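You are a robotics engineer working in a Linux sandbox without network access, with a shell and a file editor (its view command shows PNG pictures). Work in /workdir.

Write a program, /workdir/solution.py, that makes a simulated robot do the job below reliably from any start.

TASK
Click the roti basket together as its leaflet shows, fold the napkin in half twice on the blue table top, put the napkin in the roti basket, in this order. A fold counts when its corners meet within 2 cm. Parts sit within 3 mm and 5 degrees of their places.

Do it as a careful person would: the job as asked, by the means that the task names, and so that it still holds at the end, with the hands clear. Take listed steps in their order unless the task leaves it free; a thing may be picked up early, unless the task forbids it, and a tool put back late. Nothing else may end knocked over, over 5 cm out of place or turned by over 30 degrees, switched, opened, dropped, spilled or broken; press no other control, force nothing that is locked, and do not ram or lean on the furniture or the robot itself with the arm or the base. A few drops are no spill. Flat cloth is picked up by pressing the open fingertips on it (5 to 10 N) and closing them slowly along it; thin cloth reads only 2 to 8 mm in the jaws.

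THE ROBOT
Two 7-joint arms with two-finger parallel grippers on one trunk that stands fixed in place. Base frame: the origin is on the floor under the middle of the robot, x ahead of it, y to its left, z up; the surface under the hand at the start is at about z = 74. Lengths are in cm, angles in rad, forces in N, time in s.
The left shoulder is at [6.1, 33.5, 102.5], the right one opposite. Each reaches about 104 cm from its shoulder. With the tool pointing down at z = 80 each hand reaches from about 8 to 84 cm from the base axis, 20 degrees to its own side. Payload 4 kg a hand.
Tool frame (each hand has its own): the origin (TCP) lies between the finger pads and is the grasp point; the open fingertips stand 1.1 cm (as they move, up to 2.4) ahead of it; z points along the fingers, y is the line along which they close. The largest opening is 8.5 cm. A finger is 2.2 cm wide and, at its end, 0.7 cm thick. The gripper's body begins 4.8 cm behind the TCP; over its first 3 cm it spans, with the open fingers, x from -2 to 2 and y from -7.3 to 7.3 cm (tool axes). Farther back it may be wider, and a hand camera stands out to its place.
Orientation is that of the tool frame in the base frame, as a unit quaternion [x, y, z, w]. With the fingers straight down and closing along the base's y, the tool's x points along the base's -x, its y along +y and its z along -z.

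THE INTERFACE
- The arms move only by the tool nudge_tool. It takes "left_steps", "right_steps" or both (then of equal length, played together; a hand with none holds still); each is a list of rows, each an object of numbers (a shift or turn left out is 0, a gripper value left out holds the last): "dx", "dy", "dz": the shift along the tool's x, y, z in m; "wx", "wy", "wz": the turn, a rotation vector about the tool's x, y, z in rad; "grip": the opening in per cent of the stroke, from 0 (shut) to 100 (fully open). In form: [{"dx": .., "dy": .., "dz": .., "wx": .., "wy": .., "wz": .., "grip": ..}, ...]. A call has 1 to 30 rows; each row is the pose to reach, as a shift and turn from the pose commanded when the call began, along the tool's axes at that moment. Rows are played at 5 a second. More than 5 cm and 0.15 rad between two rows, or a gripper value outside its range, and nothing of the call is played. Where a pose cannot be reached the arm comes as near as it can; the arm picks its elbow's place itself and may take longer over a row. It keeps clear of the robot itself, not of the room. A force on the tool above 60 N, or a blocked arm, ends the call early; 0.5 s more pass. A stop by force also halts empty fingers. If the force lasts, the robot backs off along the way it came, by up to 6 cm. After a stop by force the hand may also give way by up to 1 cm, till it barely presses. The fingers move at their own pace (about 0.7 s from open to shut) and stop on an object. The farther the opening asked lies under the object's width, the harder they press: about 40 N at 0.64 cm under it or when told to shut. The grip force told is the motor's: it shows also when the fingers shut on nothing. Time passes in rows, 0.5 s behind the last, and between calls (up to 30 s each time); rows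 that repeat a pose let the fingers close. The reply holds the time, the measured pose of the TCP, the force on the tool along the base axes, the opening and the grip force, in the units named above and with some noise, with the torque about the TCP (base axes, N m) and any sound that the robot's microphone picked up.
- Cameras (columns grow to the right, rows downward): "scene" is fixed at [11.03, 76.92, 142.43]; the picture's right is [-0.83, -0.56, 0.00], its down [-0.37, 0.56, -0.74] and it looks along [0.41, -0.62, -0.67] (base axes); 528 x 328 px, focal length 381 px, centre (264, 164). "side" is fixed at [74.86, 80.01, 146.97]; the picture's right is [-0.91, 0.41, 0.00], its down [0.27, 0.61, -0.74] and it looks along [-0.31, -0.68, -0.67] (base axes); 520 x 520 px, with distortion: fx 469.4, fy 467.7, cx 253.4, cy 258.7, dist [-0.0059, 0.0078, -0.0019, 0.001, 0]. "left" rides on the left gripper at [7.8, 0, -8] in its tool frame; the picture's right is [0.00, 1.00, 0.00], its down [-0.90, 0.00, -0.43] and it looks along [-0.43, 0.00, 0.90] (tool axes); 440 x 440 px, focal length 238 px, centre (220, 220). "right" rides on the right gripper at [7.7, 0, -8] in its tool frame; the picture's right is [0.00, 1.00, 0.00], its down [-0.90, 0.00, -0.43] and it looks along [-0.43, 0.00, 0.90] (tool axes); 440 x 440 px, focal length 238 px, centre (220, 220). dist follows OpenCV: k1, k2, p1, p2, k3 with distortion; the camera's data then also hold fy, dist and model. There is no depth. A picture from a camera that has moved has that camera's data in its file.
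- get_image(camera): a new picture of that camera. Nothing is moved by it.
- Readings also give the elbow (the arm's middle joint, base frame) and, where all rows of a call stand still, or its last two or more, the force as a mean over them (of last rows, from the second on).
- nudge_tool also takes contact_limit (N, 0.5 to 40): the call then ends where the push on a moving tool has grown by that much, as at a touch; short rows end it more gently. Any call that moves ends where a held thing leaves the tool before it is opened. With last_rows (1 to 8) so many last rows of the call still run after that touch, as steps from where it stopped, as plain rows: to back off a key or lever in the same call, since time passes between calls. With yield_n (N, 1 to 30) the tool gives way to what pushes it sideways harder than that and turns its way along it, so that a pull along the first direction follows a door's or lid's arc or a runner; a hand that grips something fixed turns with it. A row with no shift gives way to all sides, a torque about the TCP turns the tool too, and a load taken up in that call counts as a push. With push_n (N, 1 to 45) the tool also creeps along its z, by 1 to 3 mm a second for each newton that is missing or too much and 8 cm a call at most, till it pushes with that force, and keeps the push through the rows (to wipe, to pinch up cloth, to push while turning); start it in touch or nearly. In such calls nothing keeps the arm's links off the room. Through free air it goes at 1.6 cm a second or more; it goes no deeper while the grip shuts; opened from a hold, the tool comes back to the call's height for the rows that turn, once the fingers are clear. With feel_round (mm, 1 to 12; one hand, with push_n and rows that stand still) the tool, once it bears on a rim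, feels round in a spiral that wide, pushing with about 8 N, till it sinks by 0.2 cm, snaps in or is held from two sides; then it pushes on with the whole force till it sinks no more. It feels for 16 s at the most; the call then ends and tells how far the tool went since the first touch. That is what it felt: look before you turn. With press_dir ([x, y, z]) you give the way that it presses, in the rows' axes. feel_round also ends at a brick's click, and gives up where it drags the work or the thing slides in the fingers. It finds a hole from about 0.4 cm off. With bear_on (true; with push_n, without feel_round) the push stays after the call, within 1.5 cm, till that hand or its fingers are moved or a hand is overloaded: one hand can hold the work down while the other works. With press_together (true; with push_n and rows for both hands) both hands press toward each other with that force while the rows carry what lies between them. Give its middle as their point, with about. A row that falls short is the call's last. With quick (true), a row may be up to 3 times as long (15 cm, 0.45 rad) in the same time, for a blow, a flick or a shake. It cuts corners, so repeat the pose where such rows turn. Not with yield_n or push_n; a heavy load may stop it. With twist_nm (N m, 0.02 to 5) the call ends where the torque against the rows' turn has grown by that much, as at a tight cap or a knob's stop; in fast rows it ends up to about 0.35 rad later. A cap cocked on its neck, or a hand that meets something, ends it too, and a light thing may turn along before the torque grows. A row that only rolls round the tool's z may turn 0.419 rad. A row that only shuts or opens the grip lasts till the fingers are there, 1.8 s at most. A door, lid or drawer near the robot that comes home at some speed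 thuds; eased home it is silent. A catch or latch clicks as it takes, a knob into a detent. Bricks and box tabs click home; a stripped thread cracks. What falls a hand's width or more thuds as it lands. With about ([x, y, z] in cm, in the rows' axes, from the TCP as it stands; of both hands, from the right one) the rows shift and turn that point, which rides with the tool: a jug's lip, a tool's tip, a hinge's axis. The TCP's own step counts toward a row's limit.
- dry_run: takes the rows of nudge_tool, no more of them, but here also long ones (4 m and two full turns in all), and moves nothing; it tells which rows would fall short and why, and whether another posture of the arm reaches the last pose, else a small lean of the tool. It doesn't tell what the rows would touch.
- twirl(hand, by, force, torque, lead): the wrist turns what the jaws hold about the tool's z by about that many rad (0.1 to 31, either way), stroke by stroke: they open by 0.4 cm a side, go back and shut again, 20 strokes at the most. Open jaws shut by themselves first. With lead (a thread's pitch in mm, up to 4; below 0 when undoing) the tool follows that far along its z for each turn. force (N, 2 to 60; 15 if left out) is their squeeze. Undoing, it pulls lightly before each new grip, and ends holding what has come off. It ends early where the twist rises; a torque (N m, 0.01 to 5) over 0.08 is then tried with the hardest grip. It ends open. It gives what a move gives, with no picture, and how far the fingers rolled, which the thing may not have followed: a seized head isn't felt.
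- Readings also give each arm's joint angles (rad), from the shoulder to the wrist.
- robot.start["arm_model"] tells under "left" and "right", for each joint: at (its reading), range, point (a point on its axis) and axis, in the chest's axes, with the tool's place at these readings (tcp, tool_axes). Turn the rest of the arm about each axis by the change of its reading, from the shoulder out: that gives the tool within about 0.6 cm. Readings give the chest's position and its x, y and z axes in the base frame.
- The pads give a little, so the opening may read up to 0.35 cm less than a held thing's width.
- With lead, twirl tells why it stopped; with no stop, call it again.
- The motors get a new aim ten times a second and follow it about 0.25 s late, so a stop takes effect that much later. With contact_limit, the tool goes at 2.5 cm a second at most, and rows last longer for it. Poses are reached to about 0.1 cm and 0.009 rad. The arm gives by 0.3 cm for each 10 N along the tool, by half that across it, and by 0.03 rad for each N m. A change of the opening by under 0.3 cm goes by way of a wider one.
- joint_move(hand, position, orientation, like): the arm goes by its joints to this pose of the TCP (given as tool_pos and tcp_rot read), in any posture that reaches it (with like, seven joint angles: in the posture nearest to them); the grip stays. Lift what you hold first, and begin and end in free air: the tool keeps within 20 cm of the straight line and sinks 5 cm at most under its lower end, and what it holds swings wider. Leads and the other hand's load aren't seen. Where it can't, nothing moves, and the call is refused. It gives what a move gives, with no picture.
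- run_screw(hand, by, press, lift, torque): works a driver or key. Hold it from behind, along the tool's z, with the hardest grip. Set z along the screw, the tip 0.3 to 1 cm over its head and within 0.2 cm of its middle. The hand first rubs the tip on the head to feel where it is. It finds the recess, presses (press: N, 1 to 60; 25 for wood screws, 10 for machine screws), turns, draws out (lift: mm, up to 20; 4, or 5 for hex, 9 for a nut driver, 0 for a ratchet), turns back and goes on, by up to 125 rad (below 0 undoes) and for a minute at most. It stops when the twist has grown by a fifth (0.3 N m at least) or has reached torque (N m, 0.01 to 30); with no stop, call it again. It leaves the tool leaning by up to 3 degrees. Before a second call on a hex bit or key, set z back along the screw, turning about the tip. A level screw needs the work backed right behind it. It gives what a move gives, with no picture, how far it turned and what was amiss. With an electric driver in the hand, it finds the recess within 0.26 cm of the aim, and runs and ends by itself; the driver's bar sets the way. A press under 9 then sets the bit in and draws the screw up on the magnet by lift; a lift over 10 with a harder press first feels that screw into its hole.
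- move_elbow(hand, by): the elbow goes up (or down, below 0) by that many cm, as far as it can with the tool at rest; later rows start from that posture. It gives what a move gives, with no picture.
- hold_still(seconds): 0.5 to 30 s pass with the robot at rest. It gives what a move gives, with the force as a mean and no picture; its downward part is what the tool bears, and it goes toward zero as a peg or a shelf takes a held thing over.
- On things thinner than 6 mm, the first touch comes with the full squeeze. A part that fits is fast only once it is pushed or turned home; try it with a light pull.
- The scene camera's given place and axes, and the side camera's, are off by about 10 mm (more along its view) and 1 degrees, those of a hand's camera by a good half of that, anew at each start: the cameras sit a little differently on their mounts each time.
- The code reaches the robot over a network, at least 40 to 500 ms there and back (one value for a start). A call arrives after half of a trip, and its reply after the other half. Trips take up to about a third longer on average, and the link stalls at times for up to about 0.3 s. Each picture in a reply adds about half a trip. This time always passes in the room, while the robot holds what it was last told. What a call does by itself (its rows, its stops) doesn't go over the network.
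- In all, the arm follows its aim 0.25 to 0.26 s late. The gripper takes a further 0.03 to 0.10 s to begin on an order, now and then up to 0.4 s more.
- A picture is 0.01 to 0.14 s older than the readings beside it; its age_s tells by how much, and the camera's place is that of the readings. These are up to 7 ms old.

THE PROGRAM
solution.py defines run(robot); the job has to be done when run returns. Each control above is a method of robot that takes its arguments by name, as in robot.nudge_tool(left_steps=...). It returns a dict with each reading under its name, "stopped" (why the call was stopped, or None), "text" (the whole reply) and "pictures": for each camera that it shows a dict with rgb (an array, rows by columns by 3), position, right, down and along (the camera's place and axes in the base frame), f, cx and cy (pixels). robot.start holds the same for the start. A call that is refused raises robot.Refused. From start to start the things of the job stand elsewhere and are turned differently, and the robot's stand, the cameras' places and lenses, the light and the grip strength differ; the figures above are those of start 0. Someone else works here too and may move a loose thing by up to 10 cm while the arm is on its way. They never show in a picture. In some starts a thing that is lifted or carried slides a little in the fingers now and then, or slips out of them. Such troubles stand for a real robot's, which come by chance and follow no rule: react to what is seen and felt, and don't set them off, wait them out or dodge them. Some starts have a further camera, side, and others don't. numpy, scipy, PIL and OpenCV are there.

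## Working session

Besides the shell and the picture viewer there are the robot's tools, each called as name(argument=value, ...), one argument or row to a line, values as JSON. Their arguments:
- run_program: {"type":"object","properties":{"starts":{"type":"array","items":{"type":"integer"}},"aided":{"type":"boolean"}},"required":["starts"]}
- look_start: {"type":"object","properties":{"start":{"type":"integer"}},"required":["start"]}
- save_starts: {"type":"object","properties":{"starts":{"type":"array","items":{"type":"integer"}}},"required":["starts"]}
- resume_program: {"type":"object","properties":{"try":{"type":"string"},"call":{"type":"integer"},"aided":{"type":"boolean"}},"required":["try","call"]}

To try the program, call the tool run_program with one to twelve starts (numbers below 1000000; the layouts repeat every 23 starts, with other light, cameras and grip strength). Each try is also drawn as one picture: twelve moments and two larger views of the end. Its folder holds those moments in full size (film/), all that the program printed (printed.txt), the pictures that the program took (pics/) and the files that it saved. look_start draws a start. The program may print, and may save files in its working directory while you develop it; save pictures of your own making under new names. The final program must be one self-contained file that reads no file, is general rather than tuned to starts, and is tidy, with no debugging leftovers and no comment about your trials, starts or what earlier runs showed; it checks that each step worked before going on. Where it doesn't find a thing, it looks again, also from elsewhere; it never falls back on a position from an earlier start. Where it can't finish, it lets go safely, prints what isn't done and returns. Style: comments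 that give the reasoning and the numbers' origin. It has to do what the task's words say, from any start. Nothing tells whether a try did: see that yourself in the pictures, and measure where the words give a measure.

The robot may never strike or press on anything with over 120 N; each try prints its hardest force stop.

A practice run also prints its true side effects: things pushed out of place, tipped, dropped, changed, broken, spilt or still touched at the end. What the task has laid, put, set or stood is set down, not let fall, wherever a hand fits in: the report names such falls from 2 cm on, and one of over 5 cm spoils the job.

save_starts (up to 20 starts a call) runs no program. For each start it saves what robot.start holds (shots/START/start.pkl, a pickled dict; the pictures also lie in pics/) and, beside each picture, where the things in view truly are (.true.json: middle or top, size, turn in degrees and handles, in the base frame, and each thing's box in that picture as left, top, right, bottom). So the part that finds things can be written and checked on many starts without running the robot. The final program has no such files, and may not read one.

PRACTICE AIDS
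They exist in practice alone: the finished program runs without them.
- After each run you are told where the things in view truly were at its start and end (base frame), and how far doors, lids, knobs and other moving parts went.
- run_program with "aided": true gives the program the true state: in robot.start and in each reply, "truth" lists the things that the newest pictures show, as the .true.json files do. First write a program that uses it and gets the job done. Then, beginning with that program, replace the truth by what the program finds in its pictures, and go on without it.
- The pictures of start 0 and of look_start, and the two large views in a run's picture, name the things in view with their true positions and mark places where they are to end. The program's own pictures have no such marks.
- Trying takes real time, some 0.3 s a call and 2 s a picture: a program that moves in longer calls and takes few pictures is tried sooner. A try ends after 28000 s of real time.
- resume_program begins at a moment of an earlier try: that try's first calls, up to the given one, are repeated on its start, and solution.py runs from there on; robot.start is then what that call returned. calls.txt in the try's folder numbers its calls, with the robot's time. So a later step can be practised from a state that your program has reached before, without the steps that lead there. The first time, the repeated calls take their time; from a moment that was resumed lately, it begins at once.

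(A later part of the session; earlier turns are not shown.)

```bash
cd /workdir && cat p4_basket.py
```

```text
# ------------------------------------------------------------------ assembly

# How a part is handled; lengths are measured in pictures and by touch.
# seats: its places in the basket's frame.
# tips: where the fingertips hold it, over its origin.
# width: what the opening then reads; gape: the opening on the way to it.
# entry: how far over its seat it first can touch the basket.
# carry: the height at which it passes over all that is on the table by then.
# pitches, rolls: leans of the tool along and across it that still hold it well.
Part = namedtuple("Part", "shape seats tips width gape entry carry pitches rolls")

# In the leaflet's order. A grid is held by its fin and only laid in; trims
# and handles snap in.
GRIDS = Part(GRID, [flat(x, 0, 90, 1.2) for x in (-5.05, 5.05)],
             0.2, 0.4, 2.4, 4.1, 81.8, (0, -12, 12), (0,))
TRIMS = Part(TRIM, [flat(0, y, 0, 5.0) for y in (-10.13, 10.13)],
             -1.05, 1.2, 2.4, 1.0, 82.0, (0, -10, 10, 20, 30), (0, -10, 10, -20, 20))
HANDLES = Part(HANDLE, [flat(x, 0, 90, 8.1) for x in (-10.9, 10.9)],
               -1.1, 1.0, 2.8, 1.4, 88.5, (0, -15, 15, -25, 25, -35, 35),
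               (0, -15, 15, -25, 25, -35, 35))

# take, hold: the tool in the part's frame as it comes to it and as it holds it.
# goal: the part's pose in the base frame; seat: None for a stop on the table.
Plan = namedtuple("Plan", "cost hand take hold goal seat")
AWKWARD = 2.0   # a plan that costs more is near the end of reach, or near a thing


def grasps(part):
    """The ways to hold a part, as (cost, take, hold)."""
    for side, pitch, roll in itertools.product((0, 180), part.pitches, part.rolls):
        # A camera that hangs low looks along the part and misses a slide.
        cost = (abs(pitch) + abs(roll)) / 40 + max(0, -pitch - 15) / 25
        rolled = turn([1, 0, 0], roll)
        if part is HANDLES:
            hold = Pose([0, 0, 0], rolled @ down(side, pitch)).backed(TIP + part.tips)
            yield cost, hold, hold
            continue
        # A leaning finger's corner is lower than the middle of its tip.
        hold = tips_at((part.tips + 1.1 * abs(np.sin(np.radians(pitch)))) * UP, down(side, pitch))
        # Rolled fingers tip a trim over its lower edge as they close.
        foot = flat(0, 0, 0, -part.shape.rest)
        take = foot @ Pose([0, 0, 0], rolled) @ foot.inverse() @ hold
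        yield cost, take if roll else hold, hold


class Assembly:
    """Puts the basket together."""

    def __init__(self, scene):
        self.scene, self.arms = scene, scene.arms

    # Planning

    def effort(self, hand, poses, points=None, skip=()):
        """The cost of having the hand at these poses; `points` on the tool
        have to be clear of the things at the first."""
        strain = max(self.arms.strain(hand, pose) for pose in poses)
        across = poses[0].p[1] * (1 if hand == "right" else -1)
        cost = strain ** 2 + 20 * max(0, strain - 0.85) + max(0, across - 15) / 50
        if points is not None and cost < 6 * AWKWARD:
            cost += 5 * max(0, 0.7 - self.scene.clearance(poses[0].point(points), skip))
        return cost

    def swing(self, hand, hold, start, goal, step=3.5):
        """Tool poses that carry a thing level from start to goal. Of the two
        ways round it takes the one that is easier on the wrist."""
        short, ways = wrap(goal.yaw - start.yaw), []
        for angle in (short, short - np.copysign(360, short)):
            count = int(max(distance(start, goal) / step, abs(angle) / (2 * step))) + 1
            poses = [Pose(start.p + f * (goal.p - start.p), turn(UP, f * angle) @ start.R) @ hold
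                     for f in np.arange(1, count + 1) / count]
            ways.append((self.effort(hand, poses) + abs(angle) / 600, poses))
        return min(ways, key=lambda way: way[0])

    def lift(self, part, pose):
        """The shifts that take a part up from the table. A grid that may have
        the napkin's edge on it is drawn out from under it first."""
        napkin, out = self.scene.loose[NAPKIN][0], np.zeros(3)
        on_table = pose.p[2] < TABLE + GRID.rest + 0.1
        if part.shape is GRID and on_table and overlap(GRID, pose, NAPKIN, napkin, 0.3):
            out[1] = np.copysign(4, pose.p[1] - napkin.p[1])
        return [2 * UP, 2 * UP + out, (part.carry - pose.p[2]) * UP + out]

    def takes(self, part, pose, rolled=True):
        """Plans that end with the part in the hand."""
        body, lifted, plans = gripper(part.gape), self.lift(part, pose)[-1], []
        for hand, (cost, take, hold) in itertools.product(HANDS, grasps(part)):
            if rolled or take is hold:
                tool = pose @ take
                cost += self.effort(hand, [tool, tool.shifted(lifted)], body, (pose, HOLDER))
                plans.append(Plan(cost, hand, take, hold, None, None))
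        return sorted(plans, key=lambda plan: plan.cost)

    def extend(self, part, pose, plans, seat):
        """The best of the plans, led on to a seat."""
        basket, body, options = self.scene.basket, gripper(part.gape), []
        for plan, flip in itertools.product(plans, (0, 180)):
            goal = basket @ seat @ flat(0, 0, flip, 0)
            tool = goal @ plan.hold
            poses = [tool, tool.backed(4.5), tool.shifted((part.carry - goal.p[2]) * UP),
                     tool.shifted(self.aside(part, goal, plan.hold))]
            cost = self.effort(plan.hand, poses, body[body[:, 2] < -4], (pose,))
            options.append(plan._replace(cost=plan.cost + cost, goal=goal, seat=seat))
        options.sort(key=lambda plan: plan.cost)
        return min((plan._replace(cost=plan.cost + self.swing(
            plan.hand, plan.hold, pose, plan.goal, 12)[0] / 2) for plan in options[:8]),
            key=lambda plan: plan.cost)

    def stopover(self, part, pose, seats):
        """A plan to a free spot from which the part can be put in directly."""
        scene, shape = self.scene, part.shape
        upright = [hold for cost, _, hold in grasps(part) if cost == 0]
        first = [plan for plan in self.takes(part, pose) if plan.cost < 6 * AWKWARD][:4]
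        spots = []
        for x, y, yaw in itertools.product(range(4, 45, 2), range(-54, 40, 2), range(0, 180, 30)):
            spot = flat(scene.near_edge + x, y, yaw, TABLE + shape.rest)
            corners = spot.point(shape.box)
            if corners[:, 0].min() < scene.near_edge + 2.5 or distance(spot, pose) > 45:
                continue
            # A trim is taken too low to be set on the cloth; a grid is not.
            cloth = overlap(shape, spot, NAPKIN, scene.loose[NAPKIN][0], 1)
            if cloth and part is TRIMS or any(
                    overlap(shape, spot, other, at, 3 if part is TRIMS else 1)
                    for other, at in scene.things() if other is not NAPKIN and at is not pose):
                continue
            reach = min(self.effort("right", [spot @ hold]) for hold in upright)
            spots.append((reach + (cloth > 0) + cloth / 200 + distance(spot, pose) / 60,
                          spot.shifted(0.15 * (cloth > 0) * UP)))
        plans = []
        for cost, spot in sorted(spots, key=lambda s: s[0])[:15]:
            second = self.takes(part, spot, rolled=False)
            cost += min(self.extend(part, spot, second, seat).cost for seat in seats)
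            for plan, flip in itertools.product(first, (0, 180)):
                goal = spot @ flat(0, 0, flip, 0)
                more = self.effort(plan.hand, [goal @ plan.hold], gripper(part.gape), (pose,))
                more += self.swing(plan.hand, plan.hold, pose, goal, 12)[0] / 2
                plans.append(plan._replace(cost=plan.cost + cost + more, goal=goal))
        return min(plans, key=lambda plan: plan.cost, default=None)

    def choose(self, part, seats):
        """The next part and its plan. The one nearest to the basket goes first,
        as it is most in the way, to a seat that leaves the other a good one."""
        poses = sorted(self.scene.loose[part.shape], key=lambda p: distance(p, self.scene.basket))
        table = []
        for pose in poses:
            takes = self.takes(part, pose, rolled=False)
            table.append([self.extend(part, pose, takes, seat) for seat in seats])
        order = min(itertools.permutations(range(len(seats))), key=lambda order: sum(
            min(row[k].cost, np.inf if part is HANDLES else 4 * AWKWARD)
            for row, k in zip(table, order)))
        plan = table[0][order[0]]
        if plan.cost > AWKWARD and part is not HANDLES:
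            stop = self.stopover(part, poses[0], seats)
            if stop and stop.cost + 0.5 < plan.cost:
                plan = stop
        return poses[0], plan

    # Handling

    def approach(self, hand, shape, pose, take, gape):
        """Brings the open fingers round a thing, looking twice on the way.
        Returns its pose, or None if it has been moved and needs a new plan."""
        arms, scene = self.arms, self.scene
        scene.clear_way_for(hand)
        arms.travel(hand, (pose @ take).backed(8), STROKE)
        for find, leeway, backs in ((scene.locate, 3, (4, 2.2)), (scene.refine, 0.6, (1.8,))):
            seen = find(scene.hide_seated(scene.look(hand)), shape, pose)
            if distance(seen, pose) > leeway or abs(wrap(seen.yaw - pose.yaw)) > 5 * leeway:
                return None
            pose = seen
            if not arms.move(hand, *((pose @ take).backed(back) for back in backs),
                             step=1, grip=gape, contact_limit=6):
                break
        else:
            arms.move(hand, pose @ take, step=0.3, contact_limit=3)
        if np.linalg.norm(arms.pose(hand).p - (pose @ take).p) > 0.6:
            raise Mishap(f"the fingers were stopped short of a {shape.name}")
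        return pose

    def close_on(self, hand, shape, width):
        self.arms.grip([hand], 0)
        if abs(self.arms.opening(hand) - width) > 0.22:
            raise Mishap(f"the fingers missed a {shape.name}")

    def pick(self, part, pose, plan):
        """Closes the fingers on the part. Returns its pose in the camera's frame."""
        arms, scene, hand = self.arms, self.scene, plan.hand
        if plan.take is not plan.hold:
            # The lower of two rolled fingers meets the table first, and it
            # rises as they close.
            arms.grip([hand], part.width + 0.5)
            arms.move(hand, pose @ plan.take, step=0.2, contact_limit=2)
        if arms.reply["stopped"]:
            arms.go(hand, arms.pose(hand).shifted(0.1 * UP))
        self.close_on(hand, part.shape, part.width)
        scene.loose[part.shape].pop(0)
        view = scene.look(hand)
        seen = view.tool @ plan.hold.inverse()
        if plan.take is plan.hold:
            tilt = 2.0 if part is HANDLES else 0.1   # it has play in its holder
            seen = fit(view, part.shape, pose, [0.3, 0.3, 0.03, tilt, 0.1, 3])[0]
        return view.camera.inverse() @ seen

    def lowered(self, part, hold, tools):
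        """The same way, but only 2.5 cm over the table where nothing stands near,
        so that a part that slips does not fall far. The basket gets a wide berth,
        as it may have been moved."""
        scene, shape = self.scene, part.shape
        underside = spread(*(np.linspace(-half, half, 2 + int(half)) for half in shape.half), -shape.rest)
        points = np.vstack([gripper(part.width), hold.inverse().point(underside)])
        drop = (part.carry - shape.rest - TABLE - 2.5) * UP
        free = [scene.clearance(tool.shifted(-drop).point(points)) > 1.2 and np.linalg.norm(
            (tool.point(points) - scene.basket.p)[:, :2], axis=1).min() > 19 for tool in tools]
        return [tool.shifted(-drop * (0.5 * all(free[max(0, k - 1):k + 2]) + 0.5 * all(free[max(0, k - 2):k + 3])))
                for k, tool in enumerate(tools)]

    def carry(self, part, plan, start, goal):
        """Lifts the held part and takes it over the things to above the goal."""
        arms, hand = self.arms, plan.hand
        *first, last = self.lift(part, start)
        tool = arms.pose(hand)
        arms.go(hand, *map(tool.shifted, first), step=0.5)
        # It turns only where it has room in front of the leaflet.
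        x, y, z = start.p + last
        start = flat(min(x, self.scene.near_edge + 33), y, start.yaw, z)
        way = self.swing(hand, plan.hold, start, Pose(at_height(goal.p, z), goal.R))[1]
        way = self.lowered(part, plan.hold, [tool.shifted(last), start @ plan.hold, *way])
        if not arms.move(hand, *way):
            if arms.reply["stopped"]:
                arms.fail(hand)
            arms.travel(hand, way[-1])

    def set_down(self, part, plan):
        """From above the plan's goal on the table."""
        arms, hand, tool = self.arms, plan.hand, plan.goal @ plan.hold
        arms.go(hand, tool.shifted(1.8 * UP), step=2)
        arms.move(hand, tool.shifted(0.05 * UP), step=0.2, contact_limit=2)
        self.scene.loose[part.shape].append(plan.goal)
        self.let_go(hand, part.gape)

    def let_go(self, hand, gape):
        self.arms.grip([hand], gape)
        self.arms.go(hand, self.arms.pose(hand).backed(4.5), step=1.5)

    def aside(self, part, goal, hold):
        """From a seat to where the camera sees the held part against the plain
        table, 3 cm outside the wall. A grid's holes show against anything; it
        comes down nearer to the middle, where only its ends are near a wall."""
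        rise = (part.entry + 0.7) * UP
        out = unit(at_height(goal.p - self.scene.basket.p, 0))
        if part is GRIDS:
            return rise - 0.5 * out
        if part is TRIMS:
            # This brings the next wall into view, which tells the place along the trim.
            rise += 3 * heading((goal @ hold).yaw)
        camera = (goal @ hold).point(CAMERA) + rise
        sights = goal.p + rise - camera - np.outer((0, part.shape.rest), UP)
        behind = camera + sights * (TABLE - camera[2]) / sights[:, 2:]
        return rise + out * np.clip(3 - min((behind - goal.p) @ out), 0, 8)

    def measure_held(self, view, part, guesses, margin):
        """The part's pose in the camera's frame. It may have slid along the pads,
        but that is believed only if the support is then better by `margin`."""
        axes, fits = view.tool.R, []
        roll = 2.0 if part is HANDLES else 0.3   # a round bar rolls in the pads
        for held in guesses:
            pose, support = fit(view, part.shape, view.camera @ held,
                                [0.05, 0.03, 0.05, roll, 0.5, 0.3], axes, (4, 2))
            fits.append((support + margin, pose))
        for x, z in np.multiply(CROSS + [(-2, 0), (2, 0)], (0.7, 0.6)):
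            start = (view.camera @ guesses[-1]).shifted(axes @ [x, 0, z])
            fits.append(fit(view, part.shape, start, [0.5, 0.03, 0.5, 2 * roll, 5, 0.5], axes)[::-1])
        return view.camera.inverse() @ max(fits, key=lambda f: f[0])[1]

    def aim(self, view, part, held, seat, find):
        """The tool's pose that seats the held part. Part and basket are taken
        in the same picture, so errors of the arm and the camera drop out."""
        scene, pose = self.scene, view.camera @ held
        scene.hide_seated(view).hide(part.shape.bodies, pose)
        goal = aligned(find(view, BASKET, scene.basket) @ seat, pose)
        return goal @ pose.inverse() @ view.tool

    def find_basket(self, part, plan, held, tool):
        """Looks for a basket that has been moved, past the part in the hand.
        From far up a grid would hide all of it."""
        for up, side in ((1.5, 0), (5, 0), (5, 7), (5, -7), (14, 12), (14, -12)):
            goal = tool.shifted(up * UP + side * heading(tool.yaw + 90))
            if self.effort(plan.hand, [goal], gripper(part.width)) > AWKWARD and side:
                continue
            self.arms.move(plan.hand, Pose(at_height(self.arms.pose(plan.hand).p, goal.p[2]), goal.R), goal)
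            if self.arms.reply["stopped"]:
                self.arms.fail(plan.hand)
            try:
                return self.aim(self.scene.look(plan.hand), part, held, plan.seat, self.scene.locate)
            except Mishap:
                pass
        raise Trouble("the basket is not to be seen")

    def insert(self, part, plan, held):
        """From above the seat; measures anew after each try that is blocked."""
        arms, scene, hand = self.arms, self.scene, plan.hand
        guesses = [held]
        for attempt in range(8):
            goal = aligned(scene.basket @ plan.seat, plan.goal)
            aside = self.aside(part, goal, plan.hold)
            arms.go(hand, (goal @ plan.hold).shifted(aside), step=2)
            view = scene.look(hand)
            held = self.measure_held(view, part, guesses, 0.04 if attempt % 2 else 0.15)
            guesses = [guesses[0], held]
            try:
                tool = self.aim(view, part, held, plan.seat, scene.refine)
                over = aside if part is GRIDS else (part.entry + 0.6) * UP
                arms.go(hand, tool.shifted(over), step=2)
                # A trim or handle now hides the wall that it is to go on.
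                find = scene.refine if part is GRIDS else scene.confirm
                tool = self.aim(scene.look(hand), part, held, plan.seat, find)
            except Mishap:
                if arms.reply["stopped"]:
                    raise
                self.find_basket(part, plan, held, view.tool)
                continue
            out = unit(at_height(goal.p - scene.basket.p, 0))
            if self.seat(hand, part, tool, over, out, attempt):
                scene.seated.append((part.shape, plan.seat))
                return self.let_go(hand, part.gape)
            back = at_height(over, 0.3)
            arms.go(hand, arms.pose(hand).shifted(back), tool.shifted(over), step=0.4)
        raise Trouble(f"a {part.shape.name} does not go into its place")

    def seat(self, hand, part, tool, over, out, attempt):
        """Lowers the part by touch. Returns whether it is home."""
        arms, snaps = self.arms, self.arms.snaps

        def short():
            if "left the tool" in (arms.reply["stopped"] or ""):
                arms.fail(hand)
            return arms.pose(hand).p[2] - tool.p[2]

        def lower(*shifts, limit=3):
            arms.move(hand, *map(tool.shifted, shifts), step=0.17, contact_limit=limit)
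            return short()

        if part is GRIDS:
            # Between the wall and the rib in the middle it has only 0.3 cm of
            # play, so it is laid against the wall first; the basket may slide.
            if lower(over - 0.2 * UP, at_height(over, 1.0)) > 1.3:
                return False
            arms.go(hand, tool.shifted(0.8 * UP + 0.45 * out), step=0.25)
            return lower(0.7 * UP + 0.28 * out, -0.1 * UP + 0.28 * out) < 0.2
        if lower(over - 0.2 * UP, -0.1 * UP) > 0.4 and arms.snaps == snaps:
            # It stands on an edge. A plain push would twist it out of the pads.
            arms.nudge(**{hand + "_steps": [{}] * 4}, push_n=10, feel_round=min(3 + attempt, 5),
                       press_dir=(-UP @ tool.R).tolist())
        if short() < 0.4 and arms.snaps == snaps:
            # It snaps at under 10 N, for which the arm gives 0.3 cm.
            lower(arms.pose(hand).p - tool.p - 0.6 * UP, limit=14)
        if arms.snaps == snaps:
            arms.nudge(**{hand + "_steps": [{}]})   # a late snap is told with the next call
        return arms.snaps > snaps

    def install(self, part):
        """Brings both parts of a kind to their seats."""
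        scene = self.scene
        for _ in range(12):
            taken = [seat for _, seat in scene.seated]
            seats = [seat for seat in part.seats if seat not in taken]
            if not seats:
                return
            pose, plan = self.choose(part, seats)
            if plan.cost > 2.5 * AWKWARD and overlap(part.shape, pose, BASKET, scene.basket, 4):
                self.move_basket(self.spot_with_room())
                continue
            if plan.cost > 6 * AWKWARD:
                raise Trouble(f"a {part.shape.name} is out of reach")
            try:
                pose = self.approach(plan.hand, part.shape, pose, plan.take, part.gape)
                if pose is None:
                    continue
                held = self.pick(part, pose, plan)
                if plan.seat:
                    aside = self.aside(part, plan.goal, plan.hold)
                    self.carry(part, plan, pose, plan.goal.shifted(aside))
                    self.insert(part, plan, held)
                else:
                    self.carry(part, plan, pose, plan.goal)
                    self.set_down(part, plan)
            except Mishap as mishap:
                print(f"{mishap}; looking again")
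                self.let_go(plan.hand, part.gape)
                scene.survey({BASKET: 1, part.shape: len(seats)})
        raise Trouble(f"the {part.shape.name}s could not be put in")

    def spot_with_room(self):
        """A place near the basket's that leaves room for fingers all round it."""
        scene = self.scene

        def crowding(spot):
            x, y, _ = spot.point(BASKET.box).min(0)
            cost = 50 * (max(0, scene.near_edge + 1 - x) + max(0, scene.right_end + 4 - y))
            for shape, pose in scene.things():
                if pose in scene.loose[shape] and shape is not BASKET:
                    cost += 20 * overlap(shape, pose, BASKET, spot, 1)
                    cost += overlap(shape, pose, BASKET, spot, 5) * (shape is not NAPKIN)
            return cost + distance(spot, scene.basket)

        return min((scene.basket.shifted(cm * heading(way))
                    for cm in (4, 7) for way in range(0, 360, 30)), key=crowding)

    def move_basket(self, goal):
        """The right hand takes the basket by the middle of a wall with sockets,
        0.5 cm over the grids, and carries it just clear of the table."""
        arms, scene, hand = self.arms, self.scene, "right"
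        for _ in range(5):
            options = []
            for wall, side, lean, flip in itertools.product(
                    (-10.1, 10.1), (90, -90), (0, 12, -12), (0, 180)):
                hold = tips_at([wall, 0, 1.7 + abs(lean) / 50], down(side, lean))
                end = goal @ flat(0, 0, flip, 0)
                cost = self.effort(hand, [scene.basket @ hold], gripper(3.2), (BASKET, GRID, TRIM))
                cost += self.swing(hand, hold, scene.basket, end, 12)[0] + abs(lean) / 20
                options.append((cost + (flip > 0) * 9 * (goal.R == scene.basket.R).all(), hold, end))
            _, hold, end = min(options, key=lambda option: option[0])
            try:
                start = self.approach(hand, BASKET, scene.basket, hold, 3.2)
                if start is None:
                    continue
                self.close_on(hand, BASKET, 0.3)
                # It turns 3 cm farther from the napkin, which its corners would sweep.
                berth = 3 * (abs(wrap(end.yaw - start.yaw)) > 15)
                wide = end.shifted([0, -berth, 1.4])
                away = start.shifted([0, min(0, wide.p[1] - start.p[1]) * (berth > 0), 1.4])
                arms.go(hand, start.shifted(1.4 * UP) @ hold, step=0.4)
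                arms.go(hand, away @ hold, *self.swing(hand, hold, away, wide, 2)[1],
                        end.shifted(1.4 * UP) @ hold, step=2)
                arms.move(hand, end @ hold, step=0.3, contact_limit=6)
                scene.loose[BASKET] = [end]
                self.let_go(hand, 3.2)
                arms.go(hand, (end @ hold).backed(9), grip=STROKE)
                if distance(scene.locate(scene.hide_seated(scene.look(hand)), BASKET, end), end) < 2:
                    return
            except Mishap as mishap:
                print(f"{mishap}; looking again")
                self.let_go(hand, 3.2)
                scene.survey({BASKET: 1})
        raise Trouble("the basket could not be moved")
```

```bash
cd /workdir && cat p5_cloth.py p6_main.py
```

```text
# --------------------------------------------------------------------- cloth

# The napkin is folded square to the robot: first toward it, then to its left.
NEAR, LEFT = heading(180), heading(90)
DIAGONAL = unit(LEFT - NEAR)    # from the folded napkin's closed corner inward
SCOOP_LEAN = 10
INSET = 3.7     # how far inside the edges the hands pinch; nearer, the edge curls
BITE = 4.1      # cloth between the fingertips; under 3.8 cm it may not buckle


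def polyline(knots, steps):
    """Points along straight lines through the knots, the first left out, with
    no number changing by more than its step."""
    knots = np.array(knots, float)
    return np.vstack([np.linspace(a, b, 2 + int(max(abs(b - a) / steps)))[1:]
                      for a, b in zip(knots, knots[1:])])


def cloth_points(view, middle, half, z):
    """The piece of cloth in the square about `middle`, as points on level z."""
    points = lattice(at_height(middle, z), half, 0.1)
    seen = view.sample(view.colour["tan"] + view.colour["pale"], points) > 0.5
    seen = cv2.morphologyEx(seen.astype(np.uint8), cv2.MORPH_OPEN, np.ones((3, 3)))
    # A plain pale thing next to the cloth has no orange checks near it.
    checks = (view.sample(view.colour["tan"], points) > 0.5).astype(np.uint8)
    near_checks = cv2.dilate(cv2.erode(checks, np.ones((3, 3))), np.ones((41, 41)))
    points = points[largest_patch(seen & near_checks > 0)]
    if len(points) < 8000:
        raise Mishap("the napkin is not where it was")
    return points


def outermost(points, way):
    return points[np.argmax(points @ way)]


def chord(points, through, way):
    """Where the line through a point along `way` enters and leaves the cloth."""
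    offsets = points - through
    strip = offsets[abs(offsets @ np.cross(way, UP)) < 1] @ way
    return through + np.outer(np.percentile(strip, (0.3, 99.7)), way)


def both_ends(middle, yaw, reaches):
    """The hands on a line with this heading, their cameras outward."""
    return {hand: tips_at(middle + reach * heading(yaw + side), down(yaw + side))
            for hand, side, reach in zip(HANDS, (0, 180), reaches)}


class Folding:
    """Folds the napkin and puts it in the basket. Limp cloth slips off when it
    is held by its edges, so it is always held by a crease."""

    def __init__(self, scene):
        self.scene, self.arms = scene, scene.arms

    def pinch(self, tools, width, force, drift=(0, 0, 0), ease=0.0):
        """Sets the open fingertips on the cloth and closes them slowly along it.
        The tool shifts by `drift`, in its axes, for each cm that they close.
        From the opening `ease` on they stop pressing."""
        arms, here = self.arms, flat(0, 0, 0, 0)

        def together(rows, **options):
            arms.nudge(**{hand + "_steps": rows for hand in tools}, **options)

        def closing(start, end):
            widths = np.r_[start, np.linspace(start, end, 2 + int((start - end) / 0.38)), end]
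            # The fingers follow their orders about one row late.
            return [arms.row(here, here.shifted((start - was) * np.array(drift)), now)
                    for was, now in zip(widths, widths[1:])]

        for height, step in ((5, ROW_SHIFT), (0.8, 1.5)):
            goals = {hand: tool.shifted(height * UP) for hand, tool in tools.items()}
            if not arms.move_both(goals, step, grip=width):
                arms.fail(" or the ".join(tools))
        together([{}] * 8, push_n=force)
        together(closing(width, ease), push_n=force)
        if ease:
            together([arms.row(here, here.backed(0.35), None)])
            together(closing(ease, 0))
        # Shut by an order of its own, as cloth that shifts can end the rows early.
        together([{"grip": 0.0}, {}])
        self.check_hold(tools)

    def check_hold(self, hands):
        """A crease reads 0.15 cm or more in the fingers."""
        if any(self.arms.opening(hand) < 0.1 for hand in hands):
            raise Mishap("the fingers have no hold of the napkin")

    def carry(self, paths):
        if not self.arms.play(paths):
            self.arms.fail(" or the ".join(paths))
        self.check_hold(paths)

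    def retried(self, take):
        """A pinch that comes up empty leaves the cloth lying, so it is tried
        again after a new look."""
        arms = self.arms
        for _ in range(3):
            try:
                return take()
            except Mishap as mishap:
                print(f"{mishap}; looking again")
                low = [hand for hand in HANDS if arms.pose(hand).p[2] < TABLE + 5]
                if low:
                    arms.grip(low, BITE)
                    arms.move_both({hand: arms.pose(hand).shifted(6 * UP) for hand in low}, 1.5)
        raise Trouble("the napkin could not be picked up")

    def middle_line(self):
        """The flat napkin's middle, and the places for the left and the right
        hand. Its edges are not straight, so these are measured from the edges
        next to them."""
        scene = self.scene
        square = scene.loose[NAPKIN][0]
        view = scene.look_down("right", square.p, 36)
        square = search(view, NAPKIN, square.p, 11)[0][1]
        points = cloth_points(view, square.p, 18, square.p[2])
        scene.loose[NAPKIN] = [square]
        yaw = wrap(square.yaw, 90)
        corners = [outermost(points, heading(yaw + way)) for way in (45, 135, 225, 315)]
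        sides = np.linalg.norm(corners - np.roll(corners, 1, 0), axis=1)
        if abs(sides - 2 * NAPKIN.half[0]).max() > 2.5:
            raise Trouble("the napkin does not lie flat")
        middle, across = np.mean(corners, 0), heading(yaw + 90)
        ends = chord(points, middle, -across) - np.outer((INSET, -INSET), across)
        return middle, *(chord(points, end, heading(yaw)).mean(0) for end in ends)

    def take_middle(self):
        """Pinches both ends of the middle line. Returns its middle, its heading
        and how far the hands are from the middle."""
        middle, left, right = self.middle_line()
        across = unit(left - right)
        reaches = np.array([(left - middle) @ across, (middle - right) @ across])
        middle, yaw = right + reaches[1] * across, azimuth(across)
        for hand in HANDS[::-1]:
            self.arms.travel(hand, both_ends(middle + 9 * UP, yaw, reaches)[hand], BITE)
        # Once the ridge stands, pressing fingers would only crumple it.
        self.pinch(both_ends(middle, yaw, reaches), BITE, 7, ease=2.3)
        return middle, yaw, reaches

    def fold_once(self, crease):
        """Both hands lift the middle line till the halves hang side by side,
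        then draw them down flat, with the crease's middle at `crease`. The
        right hand keeps its hold; returns how far from the middle that is."""
        arms = self.arms
        middle, yaw, reaches = self.retried(self.take_middle)
        # Half the napkin hangs 13 cm from the fingers; 21 cm lays it out straight.
        hanging = at_height(crease - 21 * NEAR, middle[2] + 17)
        risen = at_height(middle + 0.77 * (hanging - middle), hanging[2])

        def draw(knots, steps):
            poses = [both_ends(knot[:3], knot[3], reaches + knot[4]) for knot in polyline(knots, steps)]
            self.carry({hand: [pose[hand] for pose in poses] for hand in HANDS})

        # The hands spread by 0.1 cm each, which keeps the crease taut with 2 to 4 N.
        draw([(*middle, yaw, -0.1), (*risen, 90, 0.1), (*hanging, 90, 0.1)], (1.2, 1.2, 1.2, 3, 1))
        # A hem that still swings would be tucked under as it meets the table.
        arms.robot.hold_still(seconds=4)
        draw([(*hanging, 90, 0.1), (*crease[:2], middle[2] + 0.6, 90, 0.1)], 0.85)
        tool = arms.pose("left")
        arms.play({"left": [tool] * 3}, grip=2.1)
        arms.go("left", tool.shifted(3 * NEAR + 2.5 * UP), step=0.7)
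        arms.go("left", tool.shifted(3 * NEAR + 10 * UP), step=2)
        self.scene.park("left")
        return reaches[1]

    def fold_again(self, crease, half):
        """The right hand takes its end of the crease in a half circle to the
        other end, round the far side. The half that it leads rolls over in a
        cone, so both layers stay held."""
        arms, hand = self.arms, "right"

        def on_circle(angle, z):
            # The crease rises from the table by about 1.6 cm with no more length.
            radius = np.sqrt(half ** 2 - max(0, z - 1.6) ** 2)
            return tips_at(crease + radius * heading(angle - 90) + z * UP, down(angle - 90))

        knots = [(0, 0.7), (15, 4), (45, 6), (135, 6), (163, 4), (178.5, 1.6)]
        self.carry({hand: [on_circle(*knot) for knot in polyline(knots, (6, 1.5))]})
        end = on_circle(*knots[-1])

        def beside(near, z):
            return end.shifted(near * NEAR + (z - 1.6) * UP)

        arms.play({hand: [end] * 2}, grip=1.5)
        arms.go(hand, beside(0.5, 3), beside(1, 6), step=0.8)
        # The pinched ridge stands up and holds the top layer back. Shut fingers
        # press it over and draw it a little toward the robot.
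        arms.go(hand, beside(-1, 5), grip=0)
        arms.go(hand, beside(-0.5, 2.5), beside(1.3, 1.0), step=0.6)
        arms.nudge(right_steps=[{}] * 8, push_n=3)
        arms.move(hand, arms.pose(hand).shifted(1.2 * NEAR), step=0.21, push_n=2)
        arms.go(hand, arms.pose(hand).shifted(6 * UP), step=1.5)

    def fold(self, crease):
        self.fold_again(crease, self.fold_once(crease))
        self.scene.loose[NAPKIN] = [flat(*(crease + 7 * (LEFT - NEAR))[:2], 0)]

    def scoop(self):
        """Takes all layers by the closed corner. One finger pins them, while the
        other one, which is lower, comes in along the table from 1 cm outside."""
        middle, inward, lean = self.scene.loose[NAPKIN][0].p, DIAGONAL, SCOOP_LEAN
        view = self.scene.look_down("right", middle, 28)
        corner = outermost(cloth_points(view, middle, 14, TABLE + 0.4), -inward)
        axes = down(azimuth(inward) - 90, lean, azimuth(inward))
        sine, cosine = np.sin(np.radians(lean)), np.cos(np.radians(lean))
        width, across = (BITE + 1) / cosine, cosine * inward + sine * UP
        tips = at_height(corner - inward, TABLE + 0.7 * sine) + width / 2 * across
        drift = (0, (cosine ** 2 - 0.5) * (across @ axes[:, 1]), 0.1)
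        tool = Pose(tips, axes).backed(tip_ahead(width))
        self.arms.travel("right", tool.shifted(7 * UP), width)
        self.pinch({"right": tool.shifted(0.4 * UP)}, width, 6, drift)

    def put_in(self):
        """Draws the napkin by its closed corner over the rim. The layers would
        fan out if it hung free or went round a bend, so it trails straight
        behind the hand. It comes in askew to fit in the basket, with the side
        of the first crease ahead, on which the rim can't catch a layer."""
        arms, scene, hand = self.arms, self.scene, "right"
        scene.locate(scene.hide_seated(scene.look_down(hand, scene.basket.p, 30)), BASKET, scene.basket)
        self.retried(self.scoop)
        start = at_height(arms.pose(hand).point([0, 0, TIP]), TABLE)
        first, last = azimuth(DIAGONAL), 58 + wrap(scene.basket.yaw, 180)

        def tool(point, z, trail=last, lean=0):
            return tips_at(point + z * UP, down(trail - 90, lean, trail))

        def before(cm):
            return at_height(scene.basket.p, TABLE) + cm * heading(last) + 0.5 * heading(last + 90)

        # 11 cm up, the cloth clears the trim and its end still drags.
        self.carry({hand: arms.route(hand, [
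            tool(start - DIAGONAL, 2.5, first, SCOOP_LEAN),
            tool((start + before(18)) / 2, 8, (first + 2 * last) / 3, SCOOP_LEAN / 2),
            tool(before(18), 11)], 1.2)})
        end = tool(before(-7.2), 3.7)
        for goals in ([tool(before(4), 11)], [tool(before(-3.7), 6.3), end]):
            self.carry({hand: arms.route(hand, goals, 1.1)})
        arms.play({hand: [end] * 2}, grip=2.5)
        arms.go(hand, end.backed(3), tool(before(-3), 16), step=1)
        scene.look_down(hand, scene.basket.p, 30)


# ----------------------------------------------------------------------- job

BASKET_YAW = 40


def places(scene):
    """Where the middle of the napkin's first crease is to lie: near the table's
    edge and clear of the holder. And the basket's place: beside the flat
    napkin, in line with the way that the folded one is drawn."""
    napkin = scene.loose[NAPKIN][0]
    x = max(39, scene.near_edge + 6.5)
    y = min(8 - 0.8 * (x - 39), scene.loose[HOLDER][0].p[1] - 19)
    basket_y = min(y - 34, napkin.point(NAPKIN.box)[:, 1].min() - 16)
    return np.array([x, y, TABLE]), flat(x + 0.34 * (y - basket_y), basket_y, BASKET_YAW)


def withdraw(scene):
    """Sets down whatever the hands hold, and takes them clear."""
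    arms = scene.arms
    for hand in HANDS:
        try:
            if 0.1 < arms.opening(hand) < 1.4:
                tool = arms.pose(hand)
                arms.move(hand, Pose(at_height(tool.p, TABLE + TIP), tool.R), step=0.4, contact_limit=2)
                arms.grip([hand], 2.5)
                arms.move(hand, arms.pose(hand).backed(5), step=1.5)
            if scene.right_end is not None:
                scene.park(hand)
        except (Trouble, arms.robot.Refused) as trouble:
            print(trouble)


def run(robot):
    scene = Scene(Arms(robot))
    assembly, folding = Assembly(scene), Folding(scene)
    steps = [("finding the things", scene.first_look),
             ("the grids", lambda: assembly.install(GRIDS)),
             ("the trims", lambda: assembly.install(TRIMS)),
             ("setting the basket ready", lambda: assembly.move_basket(places(scene)[1])),
             ("the handles", lambda: assembly.install(HANDLES)),
             ("folding the napkin", lambda: folding.fold(places(scene)[0])),
             ("putting the napkin in the basket", folding.put_in)]
    try:
        while steps:
            steps[0][1]()
            steps.pop(0)
    except (Trouble, robot.Refused) as trouble:
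        print(f"Stopped, as {trouble}. Not done: {', '.join(name for name, _ in steps)}.")
    withdraw(scene)
```

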